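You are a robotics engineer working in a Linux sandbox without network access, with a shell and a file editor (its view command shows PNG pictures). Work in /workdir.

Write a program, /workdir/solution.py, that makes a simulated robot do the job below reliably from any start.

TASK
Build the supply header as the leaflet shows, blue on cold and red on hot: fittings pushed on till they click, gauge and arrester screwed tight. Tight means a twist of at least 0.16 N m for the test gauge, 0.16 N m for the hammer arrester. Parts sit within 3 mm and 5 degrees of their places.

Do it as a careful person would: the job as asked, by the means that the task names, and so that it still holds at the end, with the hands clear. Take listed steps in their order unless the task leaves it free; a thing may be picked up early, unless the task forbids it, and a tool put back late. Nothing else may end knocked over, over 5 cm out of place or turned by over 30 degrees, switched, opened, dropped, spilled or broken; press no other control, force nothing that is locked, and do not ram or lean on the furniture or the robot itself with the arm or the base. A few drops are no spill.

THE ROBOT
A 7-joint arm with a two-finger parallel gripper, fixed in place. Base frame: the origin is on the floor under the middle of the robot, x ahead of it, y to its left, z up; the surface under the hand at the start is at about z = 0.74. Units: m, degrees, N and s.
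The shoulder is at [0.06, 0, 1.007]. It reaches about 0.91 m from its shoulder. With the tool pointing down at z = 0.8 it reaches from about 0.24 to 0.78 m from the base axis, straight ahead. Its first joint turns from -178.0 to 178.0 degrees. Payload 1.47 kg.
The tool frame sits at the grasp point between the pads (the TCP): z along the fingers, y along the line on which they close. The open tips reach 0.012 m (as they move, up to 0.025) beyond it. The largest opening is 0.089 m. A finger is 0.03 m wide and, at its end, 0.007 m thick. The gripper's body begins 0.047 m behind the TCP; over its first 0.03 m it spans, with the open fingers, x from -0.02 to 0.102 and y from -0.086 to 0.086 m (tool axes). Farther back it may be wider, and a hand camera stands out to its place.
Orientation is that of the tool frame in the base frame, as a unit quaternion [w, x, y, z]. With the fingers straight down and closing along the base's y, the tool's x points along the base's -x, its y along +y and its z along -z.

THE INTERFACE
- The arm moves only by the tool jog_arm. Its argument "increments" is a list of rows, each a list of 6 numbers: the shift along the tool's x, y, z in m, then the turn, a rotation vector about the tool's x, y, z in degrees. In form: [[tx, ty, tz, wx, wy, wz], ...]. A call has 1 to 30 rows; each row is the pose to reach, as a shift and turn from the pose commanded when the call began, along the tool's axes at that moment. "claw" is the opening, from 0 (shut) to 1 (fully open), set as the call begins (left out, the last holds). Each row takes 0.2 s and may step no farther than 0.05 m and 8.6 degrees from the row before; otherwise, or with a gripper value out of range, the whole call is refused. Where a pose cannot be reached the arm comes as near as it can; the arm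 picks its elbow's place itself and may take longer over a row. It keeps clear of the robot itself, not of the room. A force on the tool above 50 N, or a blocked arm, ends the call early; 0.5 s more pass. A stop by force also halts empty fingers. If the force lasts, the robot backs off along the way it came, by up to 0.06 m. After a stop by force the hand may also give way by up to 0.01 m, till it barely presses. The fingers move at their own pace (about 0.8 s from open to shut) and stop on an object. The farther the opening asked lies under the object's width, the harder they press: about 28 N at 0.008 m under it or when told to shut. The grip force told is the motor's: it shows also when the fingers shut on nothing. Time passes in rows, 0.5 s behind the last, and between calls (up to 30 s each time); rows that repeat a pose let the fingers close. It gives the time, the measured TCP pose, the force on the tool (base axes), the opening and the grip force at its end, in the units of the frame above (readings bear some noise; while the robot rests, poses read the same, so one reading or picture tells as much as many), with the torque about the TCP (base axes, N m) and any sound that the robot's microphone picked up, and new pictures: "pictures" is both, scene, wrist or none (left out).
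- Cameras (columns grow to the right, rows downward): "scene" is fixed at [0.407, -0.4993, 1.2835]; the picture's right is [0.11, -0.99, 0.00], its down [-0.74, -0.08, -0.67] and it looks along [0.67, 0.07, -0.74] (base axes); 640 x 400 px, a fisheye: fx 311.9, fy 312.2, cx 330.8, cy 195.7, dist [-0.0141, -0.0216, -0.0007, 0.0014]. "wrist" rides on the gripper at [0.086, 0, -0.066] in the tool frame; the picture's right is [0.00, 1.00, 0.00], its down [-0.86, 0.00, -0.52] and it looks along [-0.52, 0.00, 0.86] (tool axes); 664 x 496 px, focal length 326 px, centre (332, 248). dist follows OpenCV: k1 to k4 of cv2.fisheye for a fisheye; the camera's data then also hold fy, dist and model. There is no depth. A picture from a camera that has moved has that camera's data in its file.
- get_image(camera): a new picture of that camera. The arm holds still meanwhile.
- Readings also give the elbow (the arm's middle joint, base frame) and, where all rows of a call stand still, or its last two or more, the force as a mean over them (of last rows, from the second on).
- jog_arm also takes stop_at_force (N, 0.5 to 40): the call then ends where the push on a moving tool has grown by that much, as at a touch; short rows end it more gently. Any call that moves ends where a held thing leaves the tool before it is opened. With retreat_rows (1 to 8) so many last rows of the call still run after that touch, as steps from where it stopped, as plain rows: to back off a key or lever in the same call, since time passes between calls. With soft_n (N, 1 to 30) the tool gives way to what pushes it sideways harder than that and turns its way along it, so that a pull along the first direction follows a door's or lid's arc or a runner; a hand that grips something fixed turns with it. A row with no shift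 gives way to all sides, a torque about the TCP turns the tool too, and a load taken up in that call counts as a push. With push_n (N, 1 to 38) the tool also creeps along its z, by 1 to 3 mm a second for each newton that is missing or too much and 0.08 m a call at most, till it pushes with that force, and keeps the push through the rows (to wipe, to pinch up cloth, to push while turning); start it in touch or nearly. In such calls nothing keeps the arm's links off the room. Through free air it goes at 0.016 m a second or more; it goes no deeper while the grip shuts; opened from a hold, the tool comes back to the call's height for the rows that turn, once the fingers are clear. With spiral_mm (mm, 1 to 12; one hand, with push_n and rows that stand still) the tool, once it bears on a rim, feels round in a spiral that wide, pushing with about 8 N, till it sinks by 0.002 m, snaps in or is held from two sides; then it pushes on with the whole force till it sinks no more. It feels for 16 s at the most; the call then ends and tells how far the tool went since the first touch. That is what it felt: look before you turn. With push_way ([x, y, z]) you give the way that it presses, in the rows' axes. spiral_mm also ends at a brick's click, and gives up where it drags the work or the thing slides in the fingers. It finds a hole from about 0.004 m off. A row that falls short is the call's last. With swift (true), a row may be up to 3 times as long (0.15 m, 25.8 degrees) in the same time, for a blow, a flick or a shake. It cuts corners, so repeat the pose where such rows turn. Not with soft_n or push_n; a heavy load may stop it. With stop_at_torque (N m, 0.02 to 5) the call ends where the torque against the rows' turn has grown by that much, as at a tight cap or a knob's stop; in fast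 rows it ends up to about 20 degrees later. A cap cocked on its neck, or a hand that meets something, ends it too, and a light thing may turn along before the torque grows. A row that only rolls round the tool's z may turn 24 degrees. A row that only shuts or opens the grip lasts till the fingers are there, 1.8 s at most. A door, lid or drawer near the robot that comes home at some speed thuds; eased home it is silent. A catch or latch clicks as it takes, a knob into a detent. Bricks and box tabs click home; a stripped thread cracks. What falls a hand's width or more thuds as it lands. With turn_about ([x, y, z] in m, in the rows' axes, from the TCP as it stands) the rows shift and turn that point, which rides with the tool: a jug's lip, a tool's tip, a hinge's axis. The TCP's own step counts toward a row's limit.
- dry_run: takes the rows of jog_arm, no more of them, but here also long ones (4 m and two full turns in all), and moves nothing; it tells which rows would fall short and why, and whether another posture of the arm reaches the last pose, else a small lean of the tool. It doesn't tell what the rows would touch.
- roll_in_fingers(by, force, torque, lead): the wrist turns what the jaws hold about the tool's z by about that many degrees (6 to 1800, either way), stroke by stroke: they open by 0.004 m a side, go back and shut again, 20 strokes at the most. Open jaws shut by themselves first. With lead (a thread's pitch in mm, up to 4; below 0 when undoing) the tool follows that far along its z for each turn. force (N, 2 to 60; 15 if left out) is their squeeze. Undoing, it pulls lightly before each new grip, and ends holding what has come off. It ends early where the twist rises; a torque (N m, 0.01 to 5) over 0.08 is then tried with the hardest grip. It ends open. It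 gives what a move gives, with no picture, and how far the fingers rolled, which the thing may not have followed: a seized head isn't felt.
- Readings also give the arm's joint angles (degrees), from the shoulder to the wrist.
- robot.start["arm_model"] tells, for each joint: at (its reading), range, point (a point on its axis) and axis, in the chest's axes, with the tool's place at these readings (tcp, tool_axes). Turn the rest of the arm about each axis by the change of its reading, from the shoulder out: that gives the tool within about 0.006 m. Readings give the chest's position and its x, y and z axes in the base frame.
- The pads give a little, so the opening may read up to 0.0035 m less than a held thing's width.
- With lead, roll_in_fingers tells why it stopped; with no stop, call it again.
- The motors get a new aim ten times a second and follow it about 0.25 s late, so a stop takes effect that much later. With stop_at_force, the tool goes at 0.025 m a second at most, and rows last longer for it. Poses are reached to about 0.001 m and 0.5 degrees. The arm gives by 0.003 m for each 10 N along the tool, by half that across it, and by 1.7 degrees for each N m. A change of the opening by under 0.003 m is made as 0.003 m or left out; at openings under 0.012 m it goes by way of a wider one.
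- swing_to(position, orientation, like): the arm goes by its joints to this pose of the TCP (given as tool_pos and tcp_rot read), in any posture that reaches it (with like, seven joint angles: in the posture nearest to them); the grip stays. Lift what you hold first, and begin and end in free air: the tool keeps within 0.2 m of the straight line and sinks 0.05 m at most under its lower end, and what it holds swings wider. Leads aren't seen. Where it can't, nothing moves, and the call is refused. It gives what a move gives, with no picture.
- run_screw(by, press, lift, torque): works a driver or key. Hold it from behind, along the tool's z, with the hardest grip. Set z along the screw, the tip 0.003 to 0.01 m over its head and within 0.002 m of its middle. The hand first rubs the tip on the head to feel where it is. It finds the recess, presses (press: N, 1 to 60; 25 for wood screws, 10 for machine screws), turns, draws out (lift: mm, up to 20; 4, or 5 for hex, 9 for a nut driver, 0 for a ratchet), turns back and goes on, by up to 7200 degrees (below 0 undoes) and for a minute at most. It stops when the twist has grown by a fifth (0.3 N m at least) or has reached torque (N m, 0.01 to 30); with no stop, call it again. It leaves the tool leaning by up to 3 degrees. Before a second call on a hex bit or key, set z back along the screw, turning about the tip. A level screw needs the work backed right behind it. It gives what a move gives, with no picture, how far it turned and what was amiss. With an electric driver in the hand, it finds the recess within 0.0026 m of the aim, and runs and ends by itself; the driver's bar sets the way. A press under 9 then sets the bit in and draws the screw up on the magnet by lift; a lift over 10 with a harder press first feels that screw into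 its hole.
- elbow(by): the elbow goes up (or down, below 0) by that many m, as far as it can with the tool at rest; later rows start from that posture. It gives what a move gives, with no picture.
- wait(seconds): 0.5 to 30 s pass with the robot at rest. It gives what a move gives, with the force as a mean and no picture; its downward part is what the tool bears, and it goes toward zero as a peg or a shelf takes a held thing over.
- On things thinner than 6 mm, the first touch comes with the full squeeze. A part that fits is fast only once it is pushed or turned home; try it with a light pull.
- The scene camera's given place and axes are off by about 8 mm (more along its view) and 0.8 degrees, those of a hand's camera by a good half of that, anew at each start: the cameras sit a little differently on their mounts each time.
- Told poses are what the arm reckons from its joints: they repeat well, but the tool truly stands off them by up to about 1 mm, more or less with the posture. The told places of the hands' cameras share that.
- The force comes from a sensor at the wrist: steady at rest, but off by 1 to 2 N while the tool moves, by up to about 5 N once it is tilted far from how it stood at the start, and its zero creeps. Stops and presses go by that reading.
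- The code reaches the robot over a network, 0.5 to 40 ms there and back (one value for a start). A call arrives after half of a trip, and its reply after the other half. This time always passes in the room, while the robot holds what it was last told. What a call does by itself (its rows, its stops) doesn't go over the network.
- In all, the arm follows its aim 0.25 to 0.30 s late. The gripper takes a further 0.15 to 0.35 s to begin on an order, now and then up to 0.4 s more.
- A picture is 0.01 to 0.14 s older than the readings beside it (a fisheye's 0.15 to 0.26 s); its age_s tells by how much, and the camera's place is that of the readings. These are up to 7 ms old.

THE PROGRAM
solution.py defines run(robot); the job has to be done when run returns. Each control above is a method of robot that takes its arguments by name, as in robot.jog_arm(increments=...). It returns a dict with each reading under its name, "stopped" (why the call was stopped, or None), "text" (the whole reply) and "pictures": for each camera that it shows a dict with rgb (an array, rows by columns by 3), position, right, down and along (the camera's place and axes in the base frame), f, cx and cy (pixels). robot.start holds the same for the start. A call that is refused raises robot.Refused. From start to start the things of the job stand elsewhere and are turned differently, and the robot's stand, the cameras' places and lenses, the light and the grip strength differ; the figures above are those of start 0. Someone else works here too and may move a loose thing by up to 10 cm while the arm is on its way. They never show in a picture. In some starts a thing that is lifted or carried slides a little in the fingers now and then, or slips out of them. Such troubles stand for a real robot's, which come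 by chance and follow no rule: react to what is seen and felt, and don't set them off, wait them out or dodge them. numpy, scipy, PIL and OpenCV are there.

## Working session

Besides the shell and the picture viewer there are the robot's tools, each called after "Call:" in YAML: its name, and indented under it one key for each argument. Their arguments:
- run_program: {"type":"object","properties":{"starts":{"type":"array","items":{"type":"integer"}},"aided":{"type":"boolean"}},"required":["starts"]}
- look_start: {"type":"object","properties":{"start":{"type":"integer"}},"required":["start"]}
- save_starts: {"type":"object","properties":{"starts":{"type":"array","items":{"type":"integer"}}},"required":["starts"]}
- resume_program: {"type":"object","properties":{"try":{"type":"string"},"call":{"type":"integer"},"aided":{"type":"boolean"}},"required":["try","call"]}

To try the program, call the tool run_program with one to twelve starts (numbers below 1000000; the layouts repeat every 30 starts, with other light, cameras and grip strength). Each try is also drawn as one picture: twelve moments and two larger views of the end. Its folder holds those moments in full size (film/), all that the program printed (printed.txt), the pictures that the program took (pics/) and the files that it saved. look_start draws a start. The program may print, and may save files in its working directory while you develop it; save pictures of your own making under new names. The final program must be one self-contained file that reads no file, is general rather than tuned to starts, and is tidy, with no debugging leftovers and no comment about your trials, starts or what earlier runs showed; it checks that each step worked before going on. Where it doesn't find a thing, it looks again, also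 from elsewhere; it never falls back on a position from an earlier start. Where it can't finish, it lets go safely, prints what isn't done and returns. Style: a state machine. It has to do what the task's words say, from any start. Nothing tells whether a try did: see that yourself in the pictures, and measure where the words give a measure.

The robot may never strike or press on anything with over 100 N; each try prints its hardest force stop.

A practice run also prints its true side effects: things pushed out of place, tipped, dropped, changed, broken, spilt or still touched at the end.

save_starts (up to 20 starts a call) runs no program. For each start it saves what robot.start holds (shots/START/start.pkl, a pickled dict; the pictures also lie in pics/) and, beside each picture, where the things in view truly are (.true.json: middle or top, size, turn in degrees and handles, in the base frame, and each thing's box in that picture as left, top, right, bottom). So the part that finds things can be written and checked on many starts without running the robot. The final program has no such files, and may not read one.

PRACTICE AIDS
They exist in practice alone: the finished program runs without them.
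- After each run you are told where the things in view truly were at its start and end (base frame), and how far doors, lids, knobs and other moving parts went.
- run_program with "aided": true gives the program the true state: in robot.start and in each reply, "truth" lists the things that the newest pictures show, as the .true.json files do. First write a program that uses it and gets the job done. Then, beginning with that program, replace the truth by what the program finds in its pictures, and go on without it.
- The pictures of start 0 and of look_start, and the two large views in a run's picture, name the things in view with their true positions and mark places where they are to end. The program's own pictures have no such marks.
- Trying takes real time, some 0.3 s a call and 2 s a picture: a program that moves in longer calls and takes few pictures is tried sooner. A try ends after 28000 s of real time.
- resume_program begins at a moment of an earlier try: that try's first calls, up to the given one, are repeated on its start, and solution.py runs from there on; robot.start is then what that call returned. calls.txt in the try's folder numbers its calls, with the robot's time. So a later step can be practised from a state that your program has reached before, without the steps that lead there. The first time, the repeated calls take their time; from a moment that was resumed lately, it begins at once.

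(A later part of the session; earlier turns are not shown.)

```bash
cd /workdir; cat src/40_vision.py
```

```text
# ---------------------------------------------------------------- seeing

# Colours relative to the table's grey: log red/green, log blue/green, their spread along and
# across that hue, log brightness and its spread.
SHADES = ((GREY, 0.001, 0.00, 0.06, 0.06, -0.08, 0.25), (DARK, 0.03, -0.03, 0.12, 0.12, -1.2, 0.40),
          (WHITE, 0.02, -0.04, 0.065, 0.06, 0.75, 0.25), (BRASS, 0.25, -0.76, 0.18, 0.07, 0.35, 0.60),
          (BRASS, 0.00, -0.30, 0.10, 0.05, 0.80, 0.15), (COPPER, 0.60, -0.47, 0.18, 0.07, 0.20, 0.60),
          (RED, 1.00, -0.10, 0.25, 0.10, 0.40, 0.50), (BLUE, -0.36, 0.53, 0.20, 0.12, 0.25, 0.50),
          (WOOD, 0.165, -0.25, 0.06, 0.05, 0.25, 0.35))
HAND_ROWS = 12       # the lowest rows of a picture show the hand's own body


class Picture:
    """A wrist picture with the chance of each colour at each pixel."""

    def __init__(self, shot, tool, opening, mount, around):
        self.rgb = np.asarray(shot["rgb"], np.float32)
        self.focal, self.centre = shot["f"], np.array([shot["cx"], shot["cy"]]) - 0.5
        self.size = np.array(self.rgb.shape[1::-1])
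        self.told = shift(shot["position"])
        self.told[:3, :3] = Rotation.from_matrix(np.c_[shot["right"], shot["down"], shot["along"]]).as_matrix()
        self.camera, self.tool = self.told @ mount, tool
        self.fingers, self.fans = fingers(opening).at(tool).painted(ANY), {}
        self.chances = self.classify(self.render(around + self.fingers, 8)[0] == GREY)
        self.colours = self.chances.argmax(0)

    def classify(self, on_table):
        logs = np.log(cv2.GaussianBlur(self.rgb, (0, 0), 0.6) + 4)
        sample = logs[on_table & (np.ptp(logs, axis=2) < 0.35) & (logs.max(2) > 3.5)]
        logs = logs - np.median(sample if len(sample) > 2000 else logs.reshape(-1, 3), axis=0)
        red, blue, bright = logs[..., 0] - logs[..., 1], logs[..., 2] - logs[..., 1], logs.max(2)
        chances = np.zeros((ANY, *bright.shape), np.float32)
        for colour, a, b, along, across, level, spread in SHADES:
            hue = (a * a + b * b) ** 0.5
            misfit = (((red * a + blue * b) / hue - hue) / along) ** 2 + ((blue * a - red * b) / hue / across) ** 2
            misfit += ((bright - level) / spread) ** 2
            chances[colour] += (1 + misfit / 12) ** -7.5 / (along * across * spread)
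        return chances / chances.sum(0)

    def project(self, points, camera=None):
        seen = carry(inverse(self.camera if camera is None else camera), points)
        return self.centre + self.focal * seen[..., :2] / np.maximum(seen[..., 2:], 1e-3)

    def rays(self, pixels, camera=None):
        camera = self.camera if camera is None else camera
        return unit(np.c_[(pixels - self.centre) / self.focal, np.ones(len(pixels))]) @ camera[:3, :3].T

    def frames(self, pixels, border=0):
        return ((pixels >= border) & (pixels <= self.size - 1 - border)).all(-1)

    def render(self, solid, step=2):
        """The colour (-1: none) and distance that this solid alone would give each pixel."""
        if step not in self.fans:
            rows, columns = (np.arange(0, n, step) + (step - 1) / 2 for n in self.size[::-1])
            self.fans[step] = self.rays(grid(rows, columns)[:, ::-1]).reshape(len(rows), len(columns), 3)
        depth, piece = solid.cast(place_of(self.camera), self.fans[step].reshape(-1, 3))
        return [cv2.resize(image.astype(np.float32).reshape(self.fans[step].shape[:2]), tuple(self.size),
                           interpolation=cv2.INTER_NEAREST)
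                for image in (np.where(piece < 0, -1, solid.colour[piece]), np.minimum(depth, 9))]

    def sample(self, image, pixels):
        pixels = pixels.astype(np.float32)
        return cv2.remap(image, pixels[..., 0], pixels[..., 1], cv2.INTER_LINEAR, borderMode=cv2.BORDER_REPLICATE)

    def edges(self, camera, solid, others, reach):
        """Looks for the solid's outline within reach pixels of where it should be. Gives the outline
        points that were found, their normals and places in the picture, and how many were tried."""
        eye, scene = place_of(camera), solid + others + self.fingers
        spacing = 4 * norm(place_of(solid.frame) - eye).min() / self.focal
        points, ways, pieces = solid.outline(eye, spacing)
        pixels = self.project(points, camera)
        normals = unit(self.project(points + 0.1 * MM * ways, camera) - pixels)[:, ::-1] * [1, -1]
        keep = self.frames(pixels, reach + 4)
        points, pixels, normals, pieces = points[keep], pixels[keep], normals[keep], pieces[keep]
        probes = pixels + np.array([-2.5, -0.3, 0.3, 2.5])[:, None, None] * normals
        depth, piece = (a.reshape(4, -1) for a in scene.cast(eye, self.rays(probes.reshape(-1, 2), camera)))
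        colour = np.where(piece < 0, ANY, scene.colour[piece])
        flip = piece[2] == pieces
        normals[flip], colour[:, flip], depth[:, flip] = -normals[flip], colour[::-1, flip], depth[::-1, flip]
        keep = ((piece[1] == pieces) != flip) & (colour[0] == colour[1]) & (colour[2] == colour[3])
        keep &= (colour[1] != colour[2]) & (colour[1] != ANY) & (depth[2] > norm(points - eye) - 4 * MM)
        points, pixels, normals, inner, outer = (a[keep] for a in (points, pixels, normals, colour[1], colour[2]))
        if not len(points):
            return points, normals, pixels, 0
        offsets, each = np.arange(-reach - 3, reach + 3.1, 0.5), np.arange(len(points))
        lines = pixels[:, None] + offsets[:, None] * normals[:, None]
        chances = np.array([self.sample(chance, lines) for chance in self.chances])
        own, beyond = chances[inner, each], chances[np.minimum(outer, WOOD), each]
        plain_beyond = np.isin(outer, (GREY, DARK, WHITE, ANY)) & (inner > WHITE) | (inner == WHITE) & (outer == DARK)
        plain_own = (inner == WHITE) & (outer > WHITE) & (outer < ANY) | (inner == DARK) & (outer == WHITE)
        own, beyond = np.where(plain_own[:, None], 1 - beyond, own), np.where(plain_beyond[:, None], 1 - own, beyond)
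        total = np.cumsum(own - beyond, axis=1)
        drop = (total[:, 5:-7] + total[:, 6:-6] - total[:, :-12] - total[:, 12:]) / 11
        best = (drop - 0.1 * abs(offsets[6:-6]) / reach).argmax(1)
        pixels = pixels + offsets[6:-6][best, None] * normals
        pixels = pixels + self.edge_offset(pixels, normals)[:, None] * normals
        keep = drop[each, best] > 0.45
        return points[keep], normals[keep], pixels[keep], len(points)

    def edge_offset(self, pixels, normals):
        """Where along the normals the inner colour has half given way to the outer one. A change of
        hue counts for more than one of brightness, as round things are shaded towards their outline."""
        offsets = np.arange(-3, 3.1, 0.5)
        line = self.sample(self.rgb, pixels[:, None] + offsets[:, None] * normals[:, None])
        inner, outer = line[:, :2].mean(1), line[:, -2:].mean(1)
        change = outer - inner
        change -= 0.9 * unit(inner) * (change * unit(inner)).sum(1, keepdims=True)
        share = ((line[:, 2:-2] - inner[:, None]) * change[:, None]).sum(2)
        share /= np.maximum(((outer - inner) * change).sum(1, keepdims=True), 1e-6)
        return 2.25 - 0.5 * np.clip(share, -0.2, 1.2).sum(1)


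def fit_outlines(pictures, shape, arrange, spread, others, reaches, trust=np.inf):
    """Finds the numbers, each within about its spread of zero, for which a shape shows as in picture i
    with the poses of camera and shape that arrange(numbers, i) gives. As their errors go together, all
    outline points count as no more than trust of them. Gives the numbers and the share that is matched."""
    numbers, spread = np.zeros(len(spread)), np.asarray(spread, float)

    def misses(numbers):
        layouts = [arrange(numbers, i) for i in range(len(pictures))]
        return np.concatenate([((picture.project(points, inverse(pose) @ camera) - pixels) * normals).sum(1)
                               for picture, (camera, pose), (points, normals, pixels, _)
                               in zip(pictures, layouts, found)])

    for reach in reaches:
        found = []
        for i, picture in enumerate(pictures):
            camera, pose = arrange(numbers, i)
            points, *rest = picture.edges(camera, shape.at(pose), others, reach)
            found.append((carry(inverse(pose), points), *rest))
        miss = misses(numbers)
        slopes = np.array([(misses(numbers + 0.01 * row) - miss) / 0.01 for row in np.diag(spread)]).T
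        step = np.zeros(len(spread))
        for width in np.geomspace(reach, max(0.5, reach / 5), 8):
            weighted = slopes.T / (1 + ((miss + slopes @ step) / width) ** 2) / 2 / max(1, len(miss) / trust)
            step = -np.linalg.solve(weighted @ slopes + np.eye(len(spread)), weighted @ miss + numbers / spread)
        numbers = numbers + step * spread
    return numbers, (abs(misses(numbers)) < 1.2).sum() / max(10, sum(tried for *_, tried in found))


class Evidence:
    """How much each pixel of a picture speaks for (to 1) or against (to -1) a new thing of each
    colour. Pixels that the known things account for say nothing."""

    def __init__(self, picture, known):
        self.picture, self.depth = picture, np.full(picture.colours.shape, 9, np.float32)
        against = picture.chances * np.array([1, 0.6, 0.5, 0.5, 0.5, 0.5, 0.5, 1], np.float32)[:, None, None]
        self.support = np.concatenate([picture.chances + against - against.sum(0), 0 * against[:1]])
        self.support[DARK] += 0.85 * picture.chances[GREY]       # well lit, a dark thing is as grey as the table
        self.support[:, -HAND_ROWS:] = 0
        self.discount(known + picture.fingers)

    def discount(self, solid):
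        expected, depth = self.picture.render(solid)
        self.depth = np.minimum(self.depth, depth)
        for colour in {*solid.colour} - {GREY}:
            near = cv2.dilate((expected == colour).astype(np.uint8), np.ones((7, 7))) > 0
            rows, columns = np.nonzero(near if colour == ANY else near & (self.picture.colours == colour))
            self.support[WOOD if colour == WOOD else slice(None), rows, columns] = 0

    def rate(self, skin, poses):
        """For each pose: the area of the skin that the picture bears out less the area that it
        belies, and the area on which the picture has a say."""
        picture, (places, normals, colours) = self.picture, skin
        score, say = np.zeros((2, len(poses)))
        middles = carry(poses, places.mean(0)[None])[:, 0]
        framed = np.flatnonzero(picture.frames(picture.project(middles), -2000 * np.ptp(places, axis=0).max()))
        for some in np.array_split(framed, 1 + len(framed) * len(places) // 50000) if len(framed) else ():
            seen = (inverse(picture.camera) @ poses[some]).astype(np.float32)
            x, y, z = np.moveaxis(seen[:, :3] @ np.c_[places, np.ones(len(places))].T.astype(np.float32), 1, 0)
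            eyes, far = -np.einsum("nij,ni->nj", seen[:, :3, :3], seen[:, :3, 3]), np.sqrt(x * x + y * y + z * z)
            area = np.maximum(eyes @ normals.T - (places * normals).sum(1), 0) / far
            scale = picture.focal / np.maximum(z, 1e-3)
            u, v = ((a * scale + centre + 0.5).astype(int) for a, centre in zip((x, y), picture.centre))
            inside = (u > 0) & (u < picture.size[0]) & (v > 0) & (v < picture.size[1])
            pixel = (v * picture.size[0] + u) * inside
            shown = inside & (far < self.depth.take(pixel) + 0.004)
            value = area * shown * self.support.take(pixel + colours * self.depth.size)
            score[some], say[some] = value.sum(1), abs(value).sum(1)
        return np.array([score, say])

    def spots(self, colour, height):
        """Where the rays through the pixels of this colour pass this height."""
        thick = cv2.erode((self.support[colour] > 0.3).astype(np.uint8), np.ones((3, 3)))
        rays = self.picture.rays(2 * np.argwhere(thick[::2, ::2])[:, ::-1])
        rays, eye = rays[rays[:, 2] < -0.4], place_of(self.picture.camera)
        return eye + rays * (height - eye[2]) / rays[:, 2:]


class Search:
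    """Looks for things in some pictures by what the known things leave unexplained."""

    def __init__(self, pictures, known):
        self.known, self.views = known, [Evidence(picture, known) for picture in pictures]

    def discount(self, solid):
        for view in self.views:
            view.discount(solid)

    def rate(self, skin, poses):
        return sum(view.rate(skin, poses) for view in self.views)

    def bareness(self, part):
        """The share of a part's place at which the pictures show nothing but the table."""
        places, normals, colours = part.kind.fine_skin
        score, say = self.rate((places, normals, np.full_like(colours, GREY)), part.pose[None])[:, 0]
        return (score + say) / 2 / max(say, 1.2 * part.kind.length * part.kind.radius)

    def spots(self, colour, height, pitch):
        """Places on a grid at which something of this colour shows at this height, at z = 0."""
        places = np.concatenate([view.spots(colour, height) for view in self.views])
        cells = np.unique(np.round(places / pitch) @ [1, 1j, 0]) * pitch
        return np.c_[cells.real, cells.imag, np.zeros(len(cells))]

    def climb(self, skin, pose, steps, rounds=4):
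        """Improves a pose by ever smaller steps: shifts and turns about its middle, in base axes."""
        steps = np.asarray(steps, float)
        moves = nudge(grid(*[(0, -step, step) if step else (0,) for step in steps]))
        for _ in range(rounds):
            middle = shift(carry(pose, skin[0].mean(0)[None])[0])
            for _ in range(3):
                poses = middle @ moves @ inverse(middle) @ pose
                best = self.rate(skin, poses)[0].argmax()
                pose = poses[best]
                if best == 0:
                    break
            steps = steps / 2
            moves = nudge(grid(*[(0, -step, step) if step else (0,) for step in steps]))
        return pose

    def best_of(self, shape, spacing, poses, steps):
        """The best pose of a large thing near one of these, and how well it is borne out (-1 to 1)."""
        skin = shape.skin(spacing)
        if not len(poses):
            return np.eye(4), -1.0
        rough = [values[::max(1, len(skin[0]) // 250)] for values in skin]
        scores = self.rate(rough, poses)[0]
        poses = np.array([self.climb(skin, poses[i], steps) for i in np.argsort(-scores)[:4]])
        score, say = self.rate(skin, poses)
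        best = score.argmax()
        return poses[best], score[best] / max(say[best], 0.25 * norm(skin[1]).sum() / 2)

    def candidates(self, kind, floor):
        """Likely resting poses of this kind of part. floor() gives the height over the table on which
        a part would rest at each place, NaN where none can."""
        for poses in kind.resting_poses():
            spots = self.spots(kind.colour, Part(kind, poses[0]).middle[2], 0.006)
            spots[:, 2] = floor(spots)
            spots = spots[np.isfinite(spots[:, 2])]
            poses = all_products(shift(spots), poses).reshape(len(spots), len(poses), 4, 4)
            score, say = self.rate(kind.skin, poses.reshape(-1, 4, 4)).reshape(2, *poses.shape[:2])
            score[score < 0.15 * say + 0.02 * kind.length * kind.radius] = 0
            while score.any():
                spot, way = np.unravel_index(score.argmax(), score.shape)
                score[norm(spots - spots[spot]) < 0.02] = 0
                yield Part(kind, self.climb(kind.fine_skin, poses[spot, way], [0.003, 0.003, 0, 0, 0, 6], 3))

    def parts(self, floor):
        """The parts in view, found one after the other by how much each explains."""
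        found, left = [], [part for kind in KINDS for part in self.candidates(kind, floor)]
        ratings = [self.rate(part.kind.fine_skin, part.pose[None])[:, 0] for part in left]
        while left:
            best = np.argmax([score * (1 - 0.0008 * part.tilt) for part, (score, _) in zip(left, ratings)])
            part, (score, say) = left.pop(best), ratings.pop(best)
            if score > 0.33 * say and score > 0.6 * part.kind.length * part.kind.radius:
                found.append(part)
                self.discount(part.solid)
                for i, other in enumerate(left):
                    if part.solid.distance(other.middle) < other.kind.radius * 0.7:
                        ratings[i] = np.zeros(2)
                    elif norm(other.middle - part.middle) < 0.15 and ratings[i][0] > 0:
                        again = self.rate(other.kind.fine_skin, other.pose[None])[:, 0]
                        ratings[i] = again * (again[0] > 0.5 * ratings[i][0])
        return found

    def blobs(self, colour, region):
        """The places in free space at which the pictures agree best on something of this colour."""
        heights = TABLE_Z + np.arange(0.01, 0.12, 0.008)
        places = np.concatenate([self.spots(colour, height, 0.006) + height * Z for height in heights])
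        places = places[region(places) & (self.known.distance(places) > 0.003)]
        score = self.rate(rod(-7, 7, 7, colour).skin(0.007), shift(places))[0] * (1 + TABLE_Z - places[:, 2])
        for _ in range(3):
            if score.max(initial=0) > 50 * MM * MM:
                place = places[score.argmax()]
                score[norm(places - place) < 0.03] = 0
                yield place

    def tumbled(self, kind, place):
        """The poses, of all that there are, in which a part of this kind best fits a blob at this place."""
        ways = turn(Z, 137.5 * np.arange(120)) @ turn(X, np.degrees(np.arccos(np.linspace(0.99, -0.99, 120))))
        ways = all_products(ways, turn(Z, np.arange(0, 360, 45 if kind.lever else 360)))
        seeds = shift(place) @ all_products(ways, shift(np.outer([-0.2, -0.5, -0.8], kind.length * Z)))
        for pose in seeds[np.argsort(-self.rate(kind.skin, seeds)[0])[:6]]:
            for size in (1, 0.7, 0.5, 0.3):
                for steps in np.kron(np.diag([0.004, 12]), np.ones(3)):
                    pose = self.climb(kind.skin if size > 0.6 else kind.fine_skin, pose, size * steps, 1)
            yield Part(kind, pose)

    def stray(self, weights, region, floor):
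        """The part, resting on something in any pose, that the pictures bear out best; None if none will
        do. weights tells how likely each kind is, region() whether places are to be looked at."""
        colours = {BRASS, *(kind.colour for kind in weights)}
        blobs = {colour: list(self.blobs(colour, region)) for colour in colours}
        best, most = None, 0
        for kind, weight in weights.items():
            resting = list(self.candidates(kind, lambda spots: np.where(region(spots), floor(spots), np.nan)))
            places = [place for colour in {kind.colour, BRASS} for place in blobs[colour]]
            for part in resting + [part for place in places for part in self.tumbled(kind, place)]:
                score, say = self.rate(kind.fine_skin, part.pose[None])[:, 0]
                merit = score * weight * (1.08 if part in resting else 1)
                if (merit > most and score > max(0.4 * say, 0.5 * kind.length * kind.radius)
                        and -0.005 < self.known.distance(carry(part.pose, kind.fine_skin[0])).min() < 0.009):
                    best, most = part, merit
        return best
```

```bash
cd /workdir; cat src/45_scene.py src/50_kinematics.py
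```

```text
# ---------------------------------------------------------------- what is known of the table

def flat(numbers):
    """A step on the table: two shifts and a turn."""
    return nudge([numbers[0], numbers[1], 0, 0, 0, numbers[2]])


def fit_outline(pictures, shape, pose_at, spread, others, reaches, trust=np.inf):
    """As fit_outlines, for cameras whose poses are known."""
    return fit_outlines(pictures, shape, lambda numbers, i: (pictures[i].camera, pose_at(numbers)),
                        spread, others, reaches, trust)


def fit_on_table(pictures, shape, pose, others, reaches):
    """Slides and turns a thing till its outline fits. Gives its pose and the share that is matched."""
    middle = shift(place_of(shape.at(pose).frame).mean(0))

    def moved(numbers):
        return middle @ flat(numbers) @ inverse(middle) @ pose

    numbers, match = fit_outline(pictures, shape, moved, [0.01, 0.01, 5], others, reaches)
    return moved(numbers), match


def fit_freely(pictures, part, others):
    """Fits a part's outline in views from several sides. If it is then about upright or level,
    or about on the table, it is taken to be exactly so."""
    kind, middle = part.kind, shift(part.middle)

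    def moved(numbers):
        return middle @ nudge(numbers) @ inverse(middle) @ part.pose

    numbers, match = fit_outline(pictures, kind.shape, moved, [0.004] * 3 + [10] * 3, others, (5, 3, 2, 2))
    fitted = Part(kind, moved(numbers))
    trace("free", match, numbers, fitted.middle, fitted.tilt)
    square = 90 * round(fitted.tilt / 90)
    facing = turn(Z, heading(fitted.pose[:3, 2]) + 90)
    roll = heading((inverse(facing @ turn(X, fitted.tilt)) @ fitted.pose)[:3, 0]) if kind.lever else 0
    pose = (shift(fitted.middle) @ facing @ turn(X, square if abs(fitted.tilt - square) < 7 else fitted.tilt)
            @ turn(Z, roll) @ shift(0, 0, -kind.length / 2))
    over_table = carry(pose, kind.finest_skin[0])[:, 2].min() - TABLE_Z
    return Part(kind, shift(0, 0, -over_table if over_table < 0.003 else 0) @ pose)


def ring_shows(pictures, tail):
    """How much darker than its surroundings a tail is where its ring should be."""
    axis, total = carry(tail.pose, np.outer(np.arange(0.015, 0.029, 0.0005), Z)), 0
    for picture in pictures:
        facing = np.cross(np.cross(tail.pose[:3, 2], place_of(picture.camera) - axis), tail.pose[:3, 2])
        line = picture.sample(picture.rgb, picture.project(axis + tail.kind.radius * unit(facing))[None])[0].max(1)
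        total += 1 - line.min() / (min(line[0], line[-1]) + 1)
    return total


def fit_in_hand(picture, kind, grip, others):
    """Finds how a part sits between the pads: near the given grip, unless it plainly has slid."""
    pads = shift(0, 0, 0.012)

    def fit(start, play):
        def held(numbers):
            x, y, z, swing, roll = numbers
            return pads @ nudge([x, y, z, 0, swing, 0]) @ inverse(pads) @ start @ turn(Z, roll)

        numbers, match = fit_outline([picture], kind.shape, lambda numbers: picture.tool @ held(numbers),
                                     [play * MM, 0.7 * MM, play * 2 * MM, play * 1.5, 4 if kind.lever else 0.001],
                                     others, (12, 8, 5, 3, 2), 40)
        trace("fits", match, step_of(held(numbers) @ grip))
        return inverse(held(numbers)), match

    near, near_match = fit(inverse(grip), 1)
    if near_match > 0.5:
        return near
    slides = grid(np.arange(-7, 8) * 0.003, [0], np.arange(-4, 14) * 0.003, [0], np.arange(-30, 31, 6), [0])
    poses = pads @ nudge(slides) @ inverse(grip @ pads)
    score, say = Search([picture], others).rate(kind.fine_skin, picture.tool @ poses)
    far, far_match = fit(poses[(2 * score - say).argmax()], 4)
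    return far if far_match > near_match + 0.15 else near


class Scene:
    """The board, what stands round it, the loose parts and the mounted ones."""

    def __init__(self):
        self.mount = np.eye(4)       # how the camera sits off its told place
        self.board = None
        self.table = TABLE
        self.props = []              # leaflet and racks
        self.loose, self.mounted = [], []
        self.misses = []             # poses of the tool at which a grip has failed

    def fixtures(self):
        return union(self.table, *([] if self.board is None else [BOARD.at(self.board)]), *self.props,
                     *[part.solid for part in self.mounted])

    def solid(self, without=None):
        return union(self.fixtures(), *[part.solid for part in self.loose if part is not without])

    def nearest(self, place, kind=None, within=0.13):
        parts = [part for part in self.loose if kind in (None, part.kind) and norm(part.middle - place) < within]
        return min(parts, key=lambda part: norm(part.middle - place), default=None)

    def missing(self):
        """The kinds of the parts that are still needed but not known to be anywhere."""
        needed, known = [seat.kind for seat in SEATS[len(self.mounted):]], [part.kind for part in self.loose]
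        return [kind for kind in KINDS for _ in range(needed.count(kind) - known.count(kind))]

    def on_worktop(self, places):
        x, y, _ = carry(inverse(self.board), places).T
        return (x > -0.36) & (x < 0.33) & (abs(y) < 0.585) & (norm((places - SHOULDER)[:, :2]) < 0.91)

    def floor(self, places):
        """The height over the table on which a part would rest at each place; NaN where there's no room."""
        low = places * [1, 1, 0] + (TABLE_Z + 0.010) * Z
        heights = np.where(BOARD.at(self.board).distance(low) < 0, PLATE_TOP, 0)
        for rack in self.props[1:]:
            heights[rack.distance(low) < 0] = RACK_FLOOR
        room = self.solid().distance(low + 0.015 * Z) > 0.004
        return np.where(self.on_worktop(places) & room, heights, np.nan)

    def find_board(self, picture):
        search = Search([picture], TABLE)
        spots = search.spots(COPPER, TABLE_Z + 0.04, 0.02)
        spots = spots[abs(norm(spots) - 0.6) < 0.3] + TABLE_Z * Z
        poses = all_products(shift(spots), turn(Z, np.arange(0, 360, 15.0)) @ shift(0.04, 0, 0))
        pose, _ = search.best_of(BOARD, 0.008, poses, [0.01, 0.01, 0, 0, 0, 5])
        pose, rating = search.best_of(BOARD, 0.008, pose @ turn(Z, [0, 180]), [0.004, 0.004, 0, 0, 0, 2])
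        if rating > 0.18:
            pose, match = fit_on_table([picture], BOARD, pose, TABLE, (12, 8, 4, 2))
            if match > 0.3:
                self.board, self.table = pose, WORKTOP.at(pose)
        return self.board is not None

    def calibrate(self, pictures):
        """Finds the board's pose and the camera's mount together, from views of it from all sides."""
        def arrange(numbers, i):
            camera = pictures[i].told @ self.mount @ nudge(numbers[:6]) @ nudge(numbers[9 + 6 * i:15 + 6 * i])
            return camera, self.board @ flat(numbers[6:9])

        spread = [0.004] * 3 + [0.6] * 3 + [0.008, 0.008, 2] + ([0.0004] * 3 + [0.04] * 3) * len(pictures)
        numbers, match = fit_outlines(pictures, BOARD, arrange, spread, TABLE, (14, 8, 4, 2, 2))
        if match > 0.6:
            self.mount, self.board = self.mount @ nudge(numbers[:6]), self.board @ flat(numbers[6:9])
            self.table = WORKTOP.at(self.board)
        return match > 0.6

    def find_props(self, pictures):
        """Finds the leaflet behind the board, and the two racks."""
        self.props = []
        search = Search(pictures, self.fixtures())
        steps = grid(np.arange(0.12, 0.34, 0.02), np.arange(-0.3, 0.3, 0.03), [0], [0], [0], np.arange(-32, 33, 8))
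        pose, rating = search.best_of(LEAFLET, 0.012, self.board @ nudge(steps), [0.01, 0.015, 0, 0, 0, 4])
        if rating < 0.15:
            return False
        self.props.append(LEAFLET.at(fit_on_table(pictures, LEAFLET, pose, TABLE, (12, 6, 3))[0]).painted(ANY))
        search.discount(self.props[0])
        for _ in range(2):
            spots = search.spots(WOOD, TABLE_Z + 0.017, 0.015)
            spots = spots[self.on_worktop(spots)] + TABLE_Z * Z
            poses = all_products(shift(spots), turn(Z, np.arange(0, 180, 15.0)))
            pose, rating = search.best_of(RACK, 0.008, poses, [0.008, 0.008, 0, 0, 0, 5])
            if rating < 0.15:
                return False
            self.props.append(RACK.at(fit_on_table(pictures, RACK, pose, TABLE, (6, 3))[0]))
            search.discount(self.props[-1])
        return True

    def find_parts(self, pictures):
        """Finds the loose parts that rest in the usual ways."""
        self.loose = Search(pictures, self.fixtures()).parts(self.floor)

    def find_stray(self, pictures, near):
        """Looks for one more part near a place, in any pose, and most likely of a kind that is missing."""
        weights = {seat.kind: 1 if seat.kind in self.missing() else 0.7 for seat in SEATS[len(self.mounted):]}
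        part = Search(pictures, self.solid()).stray(weights, lambda at: norm((at - near)[:, :2]) < 0.06, self.floor)
        part = part and fit_freely(pictures, part, self.solid())
        if part and part.kind in (BLUE_TAIL, RED_TAIL):
            turned = Part(part.kind, part.pose @ shift(0, 0, part.kind.length) @ turn(X, 180))
            trace("ring", ring_shows(pictures, part), ring_shows(pictures, turned))
            return max(part, turned, key=lambda tail: ring_shows(pictures, tail) + 0.2 * tail.pose[2, 2])
        return part

    def forget(self, pictures):
        """Drops the loose parts in whose places the pictures show the bare table."""
        search = Search(pictures, self.fixtures())
        self.loose = [part for part in self.loose if not pictures or search.bareness(part) < 0.75]

    def confirm(self, picture, part):
        """Fits a loose part to a picture taken from near by, and drops it if it isn't there."""
        others = self.solid(part)
        part.pose, match = fit_on_table([picture], part.kind.shape, part.pose, others, (14, 8, 4, 2))
        score, say = Search([picture], others).rate(part.kind.fine_skin, part.pose[None])[:, 0]
        trace("confirm", match, score / max(say, 1e-9))
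        if match < 0.35 and score < 0.6 * say:
            self.loose.remove(part)
        self.forget([picture])


# ---------------------------------------------------------------- the arm's reach and bulk

SHOULDER = np.array([0.06, 0, 1.007])
LINKS = MM * np.array([[0, 0, 0], [0, 0, 293], [52.5, 0, 0], [-77.5, 0, 342.5], [0, 0, 0], [-76, 0, 97], [0, 0, 150]])
LOWEST = np.array([-135, -80, -60, 30, -110, -60, -160])
HIGHEST = np.array([135, 110, 60, 160, 110, 150, 160])
DOWNWARD = turn(X, 180)

# The hand and its camera, with the room that they pass through in backing off from a grip.
HAND = union(box((-22, 22), (-52, 52), (-80, -47), DARK), box((-40, 40), (-56, 56), (-150, -80), DARK),
             box((-66, -40), (-24, 24), (-220, -80), DARK), box((62, 106), (-25, 25), (-170, -47), DARK),
             box((40, 100), (-15, 15), (-230, -100), DARK), rod(-290, -150, 46, DARK))
HAND_POINTS = np.concatenate([HAND.skin(0.025)[0], *[
    carry(frame, size * grid(*[np.linspace(-1, 1, 2 + int(half / 0.007)) for half in size[:2]], [1]))
    for frame, size in zip(HAND.frame[:4], HAND.size)]])
FINGER_POINTS = MM * np.concatenate([grid((-15, -7.5, 0, 7.5, 15), (0, 7), (0, -8)),
                                     grid((-15, -5, 5, 15), (0, 10), (-16, -26, -36)),
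                                     grid((-15, -5, 5, 15), (2, 18), (-44,)),
                                     grid((-16, -5, 5, 16), (16, 28, 41), (-52,)),
                                     grid((-16, 0, 16), (41,), (-64, -76, -90, -110, -130))])


def finger_points(opening):
    one = FINGER_POINTS + [0, opening / 2, tip_reach(opening)]
    return np.concatenate([one, one * [1, -1, 1]])


def forward(joints):
    """For rows of joint angles in degrees: the tool's poses, and each joint's place and axis."""
    axes, place = np.tile(np.eye(3), (len(joints), 1, 1)), np.tile(SHOULDER, (len(joints), 1))
    places, pivots = [], []
    for i, (link, angle) in enumerate(zip(LINKS, np.radians(joints).T[..., None])):
        a, b, pivot = (2, 0, 1) if i % 2 else (0, 1, 2)
        places.append(place)
        pivots.append(axes[..., pivot].copy())
        axes[..., a], axes[..., b] = (np.cos(angle) * axes[..., a] + np.sin(angle) * axes[..., b],
                                      np.cos(angle) * axes[..., b] - np.sin(angle) * axes[..., a])
        place = place + axes @ link
    tools = shift(place)
    tools[:, :3, :3] = axes * [-1, -1, 1]
    return tools, np.stack(places, 1), np.stack(pivots, 1)


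def solve(tools, near=None):
    """Joint angles for these poses, near a given posture or else with the elbow up and the forearm
    little rolled; NaN if there are none."""
    if near is None:
        joints = np.tile([0.0, 25, 0, 90, 0, 55, 0], (len(tools), 1))
        joints[:, 0] = heading(place_of(tools) - 0.2 * tools[:, :3, 2] - SHOULDER)
        left = np.swapaxes(forward(joints)[0], 1, 2)[:, :3, :3] @ tools[:, :3, :3]
        joints[:, 6] = np.degrees(np.arctan2(left[:, 1, 0] - left[:, 0, 1], left[:, 0, 0] + left[:, 1, 1]))
    else:
        joints = np.tile(near, (len(tools), 1))
    first = joints.copy()
    for pull in [1e-3] * 9 + [0] * 6:
        at, places, pivots = forward(joints)
        twist = np.cross(at[:, :3, :3], tools[:, :3, :3], axis=1).sum(2) / 2
        miss = np.c_[place_of(tools) - place_of(at), 0.2 * twist]
        slopes = np.concatenate([np.cross(pivots, place_of(at)[:, None] - places), 0.2 * pivots], 2)
        easing = pull * np.array([0, 0, 1, 0, 0.3, 0, 0])
        step = np.linalg.solve(slopes @ np.swapaxes(slopes, 1, 2) + np.diag(easing + 2e-5),
                               slopes @ miss[..., None] - (easing * np.radians(joints - first))[..., None])[..., 0]
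        joints = joints + np.degrees(step / np.maximum(1, abs(step).max(1, keepdims=True) / 0.4))
        joints[:, 3] = np.maximum(joints[:, 3], LOWEST[3])
    joints[:, 6] = wrapped(joints[:, 6])
    beyond = (joints < LOWEST) | (joints > HIGHEST) if near is None else abs(joints - near) > 70
    joints[(norm(miss) > 0.5 * MM) | beyond.any(1)] = np.nan
    return joints


def strain(joints):
    """How awkward a posture is: the arm nearly stretched, or the wrist twisted far."""
    return (np.maximum(55 - joints[:, 3], 0) / 25 + abs(joints[:, 4]) / 200
            + abs(joints[:, 6]) / 1500 + np.maximum(abs(joints[:, 6]) - 125, 0) / 100)


def arm_gap(solid, joints, limit):
    """The room between the solid and the hand's body, wrist and forearm."""
    tools, places, _ = forward(joints)
    forearm = places[:, 4:5] + np.linspace(0, 1, 7)[:, None] * (places[:, 3:4] - places[:, 4:5])
    return np.minimum(solid.distance(carry(tools, HAND_POINTS), limit).min(1),
                      solid.distance(forearm, limit + 0.06).min(1) - 0.06)


def swept(start, end, shift_step, turn_step):
    """Postures on the straight way through joint space, no farther apart than these steps."""
    tools = forward(np.linspace(start, end, 25))[0]
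    shifts = norm(np.diff(place_of(tools), axis=0)).max() * 24
    turns = np.degrees(Rotation.from_matrix((inverse(tools[:-1]) @ tools[1:])[:, :3, :3]).magnitude().max()) * 24
    return np.linspace(start, end, 2 + int(max(shifts / shift_step, turns / turn_step)))


def perch(joints):
    """A posture high over the table, with the base and the wrist turned as in the given one."""
    return np.array([joints[0], -10, 0, 105, 0, 80, joints[6]])


def raised(joints):
    """This posture, and others ever higher over it and nearer to the robot."""
    tool = forward(joints[None])[0][0]
    inward = unit((SHOULDER - place_of(tool)) * [1, 1, 0])
    lifts = np.array([up * Z + back * up * inward for up in (0.04, 0.08, 0.13, 0.2) for back in (0, 0.7)])
    postures = np.vstack([joints, solve(shift(lifts) @ tool, joints), perch(joints)])
    return postures[np.isfinite(postures[:, 0])]


def route(solid, start, goal, points, caution):
    """Postures from start to goal between which the arm and these points of the tool stay clear of
    the solid, and high enough for a part that has been put in their way; None if there are none."""
    ends = place_of(forward(np.array([start, goal]))[0])

    def gaps(joints):
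        placed = carry(forward(joints)[0], points)
        return np.c_[np.minimum(solid.distance(placed).min(1), arm_gap(solid, joints, 0.04)),
                     placed[..., 2].min(1) - TABLE_Z - 0.06]

    def clear(first, second):
        if (first.tobytes(), second.tobytes()) not in checked:
            joints = swept(first, second, 0.015, 7)
            away = norm(place_of(forward(joints)[0])[:, None] - ends)
            needed = (at_ends - 0.25 * abs(at_ends) - MM + 0.25 * caution * away[..., None]).min(1)
            checked[first.tobytes(), second.tobytes()] = (gaps(joints) >= np.minimum(needed, 0.028 * caution)).all()
        return checked[first.tobytes(), second.tobytes()]

    at_ends, checked = gaps(np.array([start, goal])), {}
    ways = [np.array([start, out, back, goal]) for out in raised(start) for back in raised(goal)]
    for way in sorted(ways, key=lambda way: norm(np.diff(way, axis=0)).sum()):
        if clear(way[0], way[1]) and clear(way[2], way[3]) and clear(way[1], way[2]):
            return way
    return None
```

```bash
cd /workdir; cat src/55_plan.py src/60_arm.py
```

```text
# ---------------------------------------------------------------- choosing grips

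SLACK = 0.012        # how much wider than a part the jaws open to take it or let it go
STAND_OFF = 0.07     # how far back from a grip the hand looks at the part
SPINS = turn(Z, np.arange(0, 360, 15.0))


@dataclass
class Grips:
    """Ways to hold a part: the tool's pose in the part's frame, the width between the pads, and what
    speaks against each. Once rated for a part where it is, also the tool's pose and opening there."""
    pose: np.ndarray
    width: np.ndarray
    cost: np.ndarray
    tool: np.ndarray
    opening: np.ndarray

    def only(self, which):
        return Grips(*(field[which] for field in vars(self).values()))


@cache
def side_grips(kind, tilt_step=15):
    """Grips with the pads on a part's sides, the tool leaning by any angle to its axis."""
    low, high = kind.span
    side, tilt, across, height = grid((0, 90, 180, 270) if kind.lever else (0,), np.arange(-180, 180, tilt_step),
                                      np.arange(-4, 5) * 0.0025, np.arange(low - 0.006, high + 0.012, 0.005)).T
    lever = kind.lever * (side % 180 > 0)
    width = 2 * kind.radius + lever
    tips = shift(np.c_[lever / 2, 0 * lever, height]) @ turn(Z, side) @ shift(np.outer(across, X))
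    tips = tips @ turn(Y, tilt) @ DOWNWARD
    poses = tips @ shift(np.outer(-tip_reach(width), Z))
    heights = np.arange(low, high, MM)
    x, _, z = np.moveaxis(carry(inverse(tips), np.outer(heights, Z)), -1, 0)
    margin = 0.002 if kind.radius > 0.01 else 0.001
    on_pad = (abs(x) < 0.015 - margin) & (z < -margin) & (z > -0.034)
    held = on_pad.sum(1) * MM
    middle, aside = ((on_pad * values).sum(1) * MM / np.maximum(held, MM) for values in (heights, x))
    cost = 0.8 * np.maximum(1 - held / min(high - low, 0.024), 0) + 3 * middle + 40 * abs(aside)
    cost += 20 * (kind.lever - lever) + 8 * abs(middle - kind.length / 2) * abs(np.sin(np.radians(tilt)))
    grips = Grips(poses, width, cost, poses, width + SLACK).only(held > 0.007)
    fits = kind.shape.distance(carry(grips.pose, HAND_POINTS), 0.01).min(1) > 0.008
    return grips.only(fits & (carry(inverse(grips.pose), kind.skin[0])[..., 2].min(1) > -0.038))


@cache
def end_grips(kind):
    """Grips with the pads on a part's two ends."""
    across, depth = grid(np.arange(-3, 4) * 0.004, (0.009, 0.005, 0.001, -0.003)).T
    spins = all_products(turn(Z, np.arange(0, 360, 7.5)), turn(X, [90, -90]))
    poses = shift(0, 0, kind.length / 2) @ all_products(
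        spins, shift(np.c_[across, 0 * depth, depth - tip_reach(kind.length)]))
    width, cost = np.full(len(poses), kind.length), np.tile(1 + 30 * abs(across) - 40 * depth, len(spins))
    return Grips(poses, width, cost, poses, np.minimum(width + SLACK, FULL_OPENING)).only(width < FULL_OPENING - 0.008)


def lean(tools):
    return angle_between(tools[..., :3, 2], -Z)


def rate_tools(tools, widths, openings, solid, room=0.005):
    """What speaks against having the hand at each of these poses round a part; inf where it can't be."""
    costs, sizes = np.full(len(tools), np.inf), np.broadcast_to(np.c_[widths, openings], (len(tools), 2))
    for width, opening in np.unique(sizes, axis=0):
        points = finger_points(opening) + (tip_reach(width) - tip_reach(opening)) * Z
        some = np.flatnonzero((sizes == (width, opening)).all(1) & (lean(tools) < 62))
        some = some[carry(tools[some], points)[..., 2].min(1, initial=9) > TABLE_Z + 1.8 * MM]
        fingers_gap = solid.only(solid.colour != GREY).distance(carry(tools[some], points), 0.012).min(1)
        some, fingers_gap = some[fingers_gap > 1.5 * MM], fingers_gap[fingers_gap > 1.5 * MM]
        joints = solve(tools[some])
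        some, fingers_gap, joints = (a[np.isfinite(joints[:, 0])] for a in (some, fingers_gap, joints))
        backed, body_gap = solve(tools[some] @ shift(0, 0, -STAND_OFF)), arm_gap(solid, joints, 0.025)
        cost = np.maximum(strain(joints), strain(backed)) + (1 - fingers_gap / 0.012) ** 2 + (1 - body_gap / 0.025) ** 2
        costs[some] = np.where(np.isfinite(cost) & (body_gap > room), cost, np.inf)
    return costs


def placed(grips, part, spins, slant=0.3):
    """These grips, spun about the part's axis in each way that leaves the jaws no more than this off level."""
    grips = grips.only(np.repeat(np.arange(len(grips.cost)), len(spins)))
    grips.pose = np.tile(spins, (len(grips.cost) // len(spins), 1, 1)) @ grips.pose
    grips.tool = part.pose @ grips.pose
    grips.cost = grips.cost + (lean(grips.tool) / 90) ** 2 + 2 * abs(grips.tool[:, 2, 1])
    return grips.only(abs(grips.tool[:, 2, 1]) < slant)


def square_grips(part, tilt_step=15, most_lean=50, slant=0.3):
    level = (heading(part.pose[2]) + 45) % 90 - 45
    spins = SPINS if not part.kind.lever else turn(Z, [0.0, level] if part.lies else [0.0])
    grips = placed(side_grips(part.kind, tilt_step), part, spins, 0.75 if part.kind.lever else slant)
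    return grips.only(lean(grips.tool) < most_lean)


def rough_grips(part):
    """Grips for fetching a part that can't be taken squarely: with slanting jaws, by its ends, or askew."""
    sets = [square_grips(part, 15, 62, 0.75)]
    for square in (placed(end_grips(part.kind), part, SPINS[:1]), square_grips(part, 7.5, 62)):
        pivots = shift(carry(square.tool, np.array([[0, 0, 0.015]]))[:, 0])
        for skew in (0, -10, 10, -20, 20, -30, 30):
            sets.append(Grips(square.pose, square.width, square.cost + abs(skew) / 25,
                              pivots @ turn(Z, skew) @ inverse(pivots) @ square.tool,
                              np.minimum(square.opening + abs(skew) * 0.0008, FULL_OPENING)))
    sets += [Grips(grips.pose, grips.width, grips.cost + 1.5, grips.tool, grips.opening - SLACK / 2) for grips in sets]
    return Grips(*map(np.concatenate, zip(*(vars(grips).values() for grips in sets))))


def awkwardness(part, grips):
    """What speaks against closing the jaws on a lying part: that its surface faces upward where they
    first meet it, so that they would ride up. inf if it does so much, or if they aren't clear of it."""
    places, normals, _ = part.kind.finest_skin
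    x, y, z = np.moveaxis(carry(inverse(grips.tool) @ part.pose, places), -1, 0)
    between = (abs(x) < 0.015) & (z < tip_reach(grips.width)[:, None])
    sides = np.where(between, [y, -y], -1)
    first = sides > sides.max(2, keepdims=True) - 0.4 * MM
    rise = (first @ (unit(normals) @ part.pose[2, :3]) / first.sum(2)).max(0).clip(0)
    return np.where((rise < 0.45) & (sides.max((0, 2)) < grips.opening / 2 - 0.002), 5 * rise ** 2, np.inf)


def usable(part, grips, solid, enough=400, room=0.005):
    """The best of these grips for which the hand has room and reach, and which won't ride up on the part."""
    grips = grips.only(np.argsort(grips.cost))
    extra = np.full(len(grips.cost), np.inf)
    for some in np.array_split(np.arange(len(extra)), 1 + len(extra) // 500):
        if np.isfinite(extra).sum() < enough:
            extra[some] = rate_tools(grips.tool[some], grips.width[some], grips.opening[some], solid, room)
            some = some[np.isfinite(extra[some]) & part.lies]
            extra[some] += awkwardness(part, grips.only(some))
    grips.cost = grips.cost + extra
    return grips.only(np.isfinite(extra))


@dataclass
class Move:
    """To take a part with this grip and bring it to this pose, on its seat or on the table."""
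    part: Part
    grip: Grips
    target: np.ndarray
    mounts: bool
    in_doubt: bool = False       # whether the part is to be looked at afresh once it is down


def best_move(part, grips, targets, solid, mounts=False):
    tools = (targets[:, None] @ grips.pose).reshape(-1, 4, 4)
    target, grip = grid(range(len(targets)), range(len(grips.cost))).astype(int).T
    costs = grips.cost[grip] + (lean(tools) / (35 if mounts else 70)) ** 2
    costs += (angle_between(tools[:, :3, 0], grips.tool[grip, :3, 0]) / 300) ** 2
    order = np.argsort(costs)
    order = order[lean(tools[order]) < 62]
    best, least = None, np.inf
    for some in np.array_split(order[:4000], 1 + len(order[:4000]) // 400):
        if len(some) and costs[some[0]] < least:
            widths = grips.width[grip[some]]
            total = costs[some] + rate_tools(tools[some], widths, widths + SLACK, solid)
            if total.min() < least:
                best, least = some[total.argmin()], total.min()
    return None if best is None else Move(part, grips.only(grip[best]), targets[target[best]], mounts)


def free_spots(scene, part):
    """Clear places in easy reach for putting a part down, the best first."""
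    spots = carry(scene.board, grid(np.arange(-0.28, 0.0, 0.02), np.arange(-0.5, 0.51, 0.02), [0]))
    spots = spots[abs(norm((spots - SHOULDER)[:, :2]) - 0.48) < 0.14]
    solid = scene.solid(part)
    solid = solid.only(place_of(solid.frame)[:, 2] > TABLE_Z)
    room = solid.distance(spots + 0.02 * Z, 0.12)
    merit = room - 0.12 * norm(spots - part.middle) - 0.2 * abs(norm((spots - SHOULDER)[:, :2]) - 0.5)
    merit[room < 0.05] = -np.inf
    for _ in range(4):
        if np.isfinite(merit.max()):
            spot = spots[merit.argmax()]
            merit[norm(spots - spot) < 0.1] = -np.inf
            yield spot * [1, 1, 0]


def tilt_of(grips):
    return angle_between(grips.pose[..., :3, 2], -Z)


def upending(grips):
    """The grips that leave the hand over the table and its camera on top when the part stands."""
    return grips.only((tilt_of(grips) < 62) & ((grips.pose[:, 2, 0] > 0) | (tilt_of(grips) < 32)))


def grounded(part):
    """The part's pose, the same way up, on the table at the origin and with its top towards -y."""
    foot = np.r_[part.middle[:2], carry(part.pose, part.kind.fine_skin[0])[:, 2].min() - TABLE_Z]
    return turn(Z, -90 - heading(part.pose[:3, 2])) @ shift(-foot) @ part.pose


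def shifting_move(part, grips, spot, solid):
    """The best move that puts a part down on a spot the same way up as it is."""
    return best_move(part, grips, shift(spot) @ SPINS @ grounded(part), solid)


def possible_moves(scene, part, seat):
    """Moves that bring a part nearer to its seat, or None for each that can't be made: to mount it,
    to stand it up in easy reach, to lay it so that it can be stood up, or just to fetch it."""
    kind, solid, spots = part.kind, scene.solid(part), list(free_spots(scene, part))
    standing, *lying, _ = kind.resting_poses()

    def promising(grips, room=0.005):
        for miss in scene.misses:
            unlike = norm(place_of(grips.tool - miss)) / 0.03 + norm((grips.tool - miss)[:, :3, 1:]).max(1) / 0.4
            grips.cost = grips.cost + np.maximum(1 - unlike, 0)
        return usable(part, grips, solid, room=room)

    grips = promising(upending(square_grips(part)))
    if seat and part.tilt < 10:
        fit = tilt_of(grips) < (1 if kind.lead else 46 if kind.radius < 0.01 or not is_far(part) else 16)
        fit &= (norm(grips.pose[:, :2, 3]) < 0.1 * MM) | (not kind.lead)
        targets = seat.pose(scene.board) @ (SPINS[:1] if kind.lever else SPINS)
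        yield best_move(part, grips.only(fit), targets, solid, True)
    for spot in spots:
        yield best_move(part, grips, shift(spot) @ SPINS @ standing[0], solid)
    grips = square_grips(part)
    grips = promising(grips.only(part.lies | (abs(tilt_of(grips) - 90) < 62)))
    level = shift(0, 0, TABLE_Z + kind.radius) @ turn(X, 90) @ turn(Z, [0, 180]) @ shift(0, 0, -kind.length / 2)
    lying = np.array([*level, *[poses[0] for poses in lying], *[grounded(part)] * bool(part.lies)])
    for spot in spots if len(grips.cost) else ():
        for away in (0, -30, 30, -60, 60, -90, 90):
            way = shift(spot) @ turn(Z, heading(spot - SHOULDER) + 90 + away)
            move = best_move(part, grips, way @ lying, solid)
            laid = move and Part(kind, move.target)
            if laid and len(usable(laid, upending(square_grips(laid)), solid, 1).cost):
                move.in_doubt = abs(part.tilt - 90) > 7
                yield move
    grips = promising(rough_grips(part), 0.002)
    for spot in spots:
        yield shifting_move(part, grips, spot, solid)


def looking_pose(move, solid):
    """A pose just behind the grip from which the camera looks down on the part steeply, if it can."""
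    pads = move.grip.tool @ shift(0, 0, 0.015)
    tools = pads @ turn(Y, [0, 15, 30, 45]) @ shift(0, 0, -0.015 - STAND_OFF)
    slant = angle_between(place_of(tools @ CAMERA) - move.part.middle, Z)
    costs = rate_tools(tools, move.grip.opening, move.grip.opening, solid) + np.maximum(slant - 35, 0) / 10
    return tools[(costs + [0, 0.3, 0.6, 0.9]).argmin()]


def pose_over(valve, solid):
    """A pose from which the camera sees a standing valve with its lever straight behind it, or before it."""
    tools = all_products(turn(Y, [0, 15, 30]), turn(Z, [180, 0])) @ DOWNWARD @ shift(0, 0, -STAND_OFF)
    tools = valve.pose @ shift(0, 0, valve.kind.length) @ tools
    costs = rate_tools(tools, 0.06, 0.06, solid) + [0, 1, 0.3, 2, 0.6, 3]
    return tools[costs.argmin()] if np.isfinite(costs.min()) else None


def has_room(tool, opening, solid):
    joints = solve(tool[None])
    return (np.isfinite(joints[0, 0]) and arm_gap(solid, joints, 0.04)[0] > 0.02
            and solid.distance(carry(tool, finger_points(opening))).min() > 0.02)


def is_far(part):
    return norm((part.middle - SHOULDER)[:2]) > 0.63


def plan_move(scene, part, seat):
    return next(filter(None, possible_moves(scene, part, seat)), None)


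def gets_walled_in(scene, part):
    """Whether the header will be in the way of taking this part by the time that it is needed."""
    last = max(i for i, seat in enumerate(SEATS) if seat.kind is part.kind)
    header = [seat.kind.shape.at(seat.pose(scene.board)) for seat in SEATS[:last]]
    now, then = (usable(part, square_grips(part), union(scene.fixtures(), *more), 50).cost.min(initial=9)
                 for more in ([], header))
    return then > now + 0.7


def fingertip_pose(top, solid, near):
    """The tool's pose for pressing on a part's top with the shut fingers' tips, or their edge."""
    tilts = np.array([0, 10, -10, 20, -20, 30, -30])
    touches = turn(X, tilts) @ shift(np.c_[0 * tilts, 0.007 * np.sign(tilts), np.full(7, tip_reach(0))]) @ DOWNWARD
    tools = shift(top) @ all_products(SPINS, touches)
    costs = rate_tools(shift(0, 0, 0.015) @ tools, 0, 0, solid) + (lean(tools) / 20) ** 2
    costs += angle_between(tools[:, :3, 0], near[:3, 0]) / 600
    return tools[costs.argmin()] if np.isfinite(costs.min()) else None


# ---------------------------------------------------------------- moving

class Setback(Exception):
    """A step didn't go as planned."""


class NoWay(Setback):
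    """A move wasn't begun, as no free way was found for it."""


class Arm:
    """The robot's controls in terms of poses in the base frame."""

    def __init__(self, robot):
        self.robot = robot
        self.clicks = 0              # fittings heard to snap on, less those heard to pop off
        self.squeezes = False
        self.note(robot.start)

    def note(self, reply):
        self.opening = reply["opening"]
        self.clicks += str(reply.get("heard")).count("snap") - str(reply.get("heard")).count("pop")
        self.joints, self.force = np.array(reply["joint angles"]), np.array(reply["wrist_force"])
        self.tool = shift(reply["tool_pos"])
        self.tool[:3, :3] = Rotation.from_quat(np.roll(reply["tcp_rot"], -1)).as_matrix()
        return reply

    @property
    def holds(self):
        return self.squeezes and self.opening > 0.008

    def command(self, control, may_stop=False, **arguments):
        held = self.holds and "claw" not in arguments
        reply = self.note(control(**arguments))
        if held and not self.holds:
            raise Setback("the part has left the fingers")
        if reply["stopped"] and not may_stop:
            raise Setback(reply["stopped"])
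        return reply

    def jog(self, rows, **options):
        return self.command(self.robot.jog_arm, increments=np.asarray(rows, float).tolist(), **options)

    def stay(self, rows=1, **options):
        return self.jog(np.zeros((rows, 6)), **options)

    def rest(self, seconds):
        self.note(self.robot.wait(seconds=seconds))

    def set_opening(self, opening):
        self.squeezes = opening == 0
        self.stay(claw=float(np.clip(opening / FULL_OPENING, 0, 1)))

    def glide(self, tool, pace=0.025, **options):
        """Goes straight to a pose that is near."""
        step = step_of(inverse(self.tool) @ tool)
        count = int(np.clip(np.ceil(max(norm(step[:3]) / pace, norm(step[3:]) / 6)), 1, 30))
        return self.jog(np.linspace(np.zeros(6), step, count + 1)[1:], **options)

    def settle(self, tool):
        """Goes straight to a pose and takes up what is left of the way."""
        for tries in range(3):
            left = step_of(inverse(self.tool) @ tool)
            if max(norm(left[:3]) / MM, norm(left[3:])) < (0.3 if tries < 2 else 3):
                return
            self.glide(tool)
        raise Setback("the arm doesn't get to where it should be")

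    def rise(self, height, pace=0.025):
        self.glide(shift(0, 0, height) @ self.tool, pace)

    def lower(self, depth, pace, force=3):
        """Goes straight down by this much at the most. Tells whether it met something."""
        return bool(self.glide(shift(0, 0, -depth) @ self.tool, pace, stop_at_force=force, may_stop=True)["stopped"])

    def push_down(self, force, rows=6, **options):
        return self.stay(rows, push_n=force, push_way=(-self.tool[2, :3]).tolist(), may_stop=True, **options)

    def roll(self, degrees, lead, **options):
        """Turns a screwed part till something stops it. Gives the reason."""
        self.squeezes = False
        for _ in range(4):
            reply = self.note(self.robot.roll_in_fingers(by=degrees, lead=np.sign(degrees) * lead, **options))
            trace("roll", reply["fingers rolled"], reply["stopped"])
            if reply["stopped"]:
                return reply["stopped"]
        return ""

    def follow(self, tools):
        while len(tools):
            rows = np.array([step_of(step) for step in inverse(self.tool) @ tools[:30]])
            count = np.argmax(np.r_[norm(rows[:, 3:]), 180] > 140)
            self.jog(rows[:count])
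            tools = tools[count:]

    def swing(self, joints):
        """Goes by the joints to a posture high over the table."""
        tool = forward(joints[None])[0][0]
        quaternion = np.roll(Rotation.from_matrix(tool[:3, :3]).as_quat(), 1)
        self.command(self.robot.swing_to, position=place_of(tool).tolist(), orientation=quaternion.tolist(),
                     like=joints.tolist())

    def snapshot(self):
        return self.robot.get_image(camera="wrist")["pictures"]["wrist"], self.tool, self.opening

    def posture(self):
        """The posture that the plans assume for the present pose; the arm's own may have drifted from it."""
        planned = solve(self.tool[None])[0]
        return planned if abs(planned[6] - self.joints[6]) < 180 else self.joints

    def pass_to(self, goal, solid, points):
        """Goes to a posture by a way that keeps the arm and these points of the tool clear of the solid."""
        ways = (route(solid, self.posture(), goal, points, caution) for caution in (1, 0.4))
        way = next((way for way in ways if way is not None), None)
        if way is None:
            raise NoWay("there is no free way")
        for start, end in zip(way, way[1:]):
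            if (start != end).any():
                self.follow(forward(swept(start, end, 0.035, 6)[1:])[0])

    def travel(self, tool, solid, load):
        """Brings the tool with the points of its load to a pose. Long turns of the wrist make the elbow
        drift aside, which a swing high over the table spares or mends."""
        goal, points = solve(tool[None])[0], np.concatenate([finger_points(self.opening), load])
        if np.isnan(goal[0]):
            raise NoWay("the place is out of reach")
        posture = self.posture()
        drift = max(abs(posture - self.joints).max(), abs(self.joints[2]) - 20)
        if drift > 70 or not len(load) and (drift > 30 or abs(goal[6] - posture[6]) > 130):
            with suppress(NoWay, self.robot.Refused):
                self.pass_to(perch(posture), solid, points)
                self.swing(perch(goal))
        self.pass_to(goal, solid, points)
        self.settle(tool)
```

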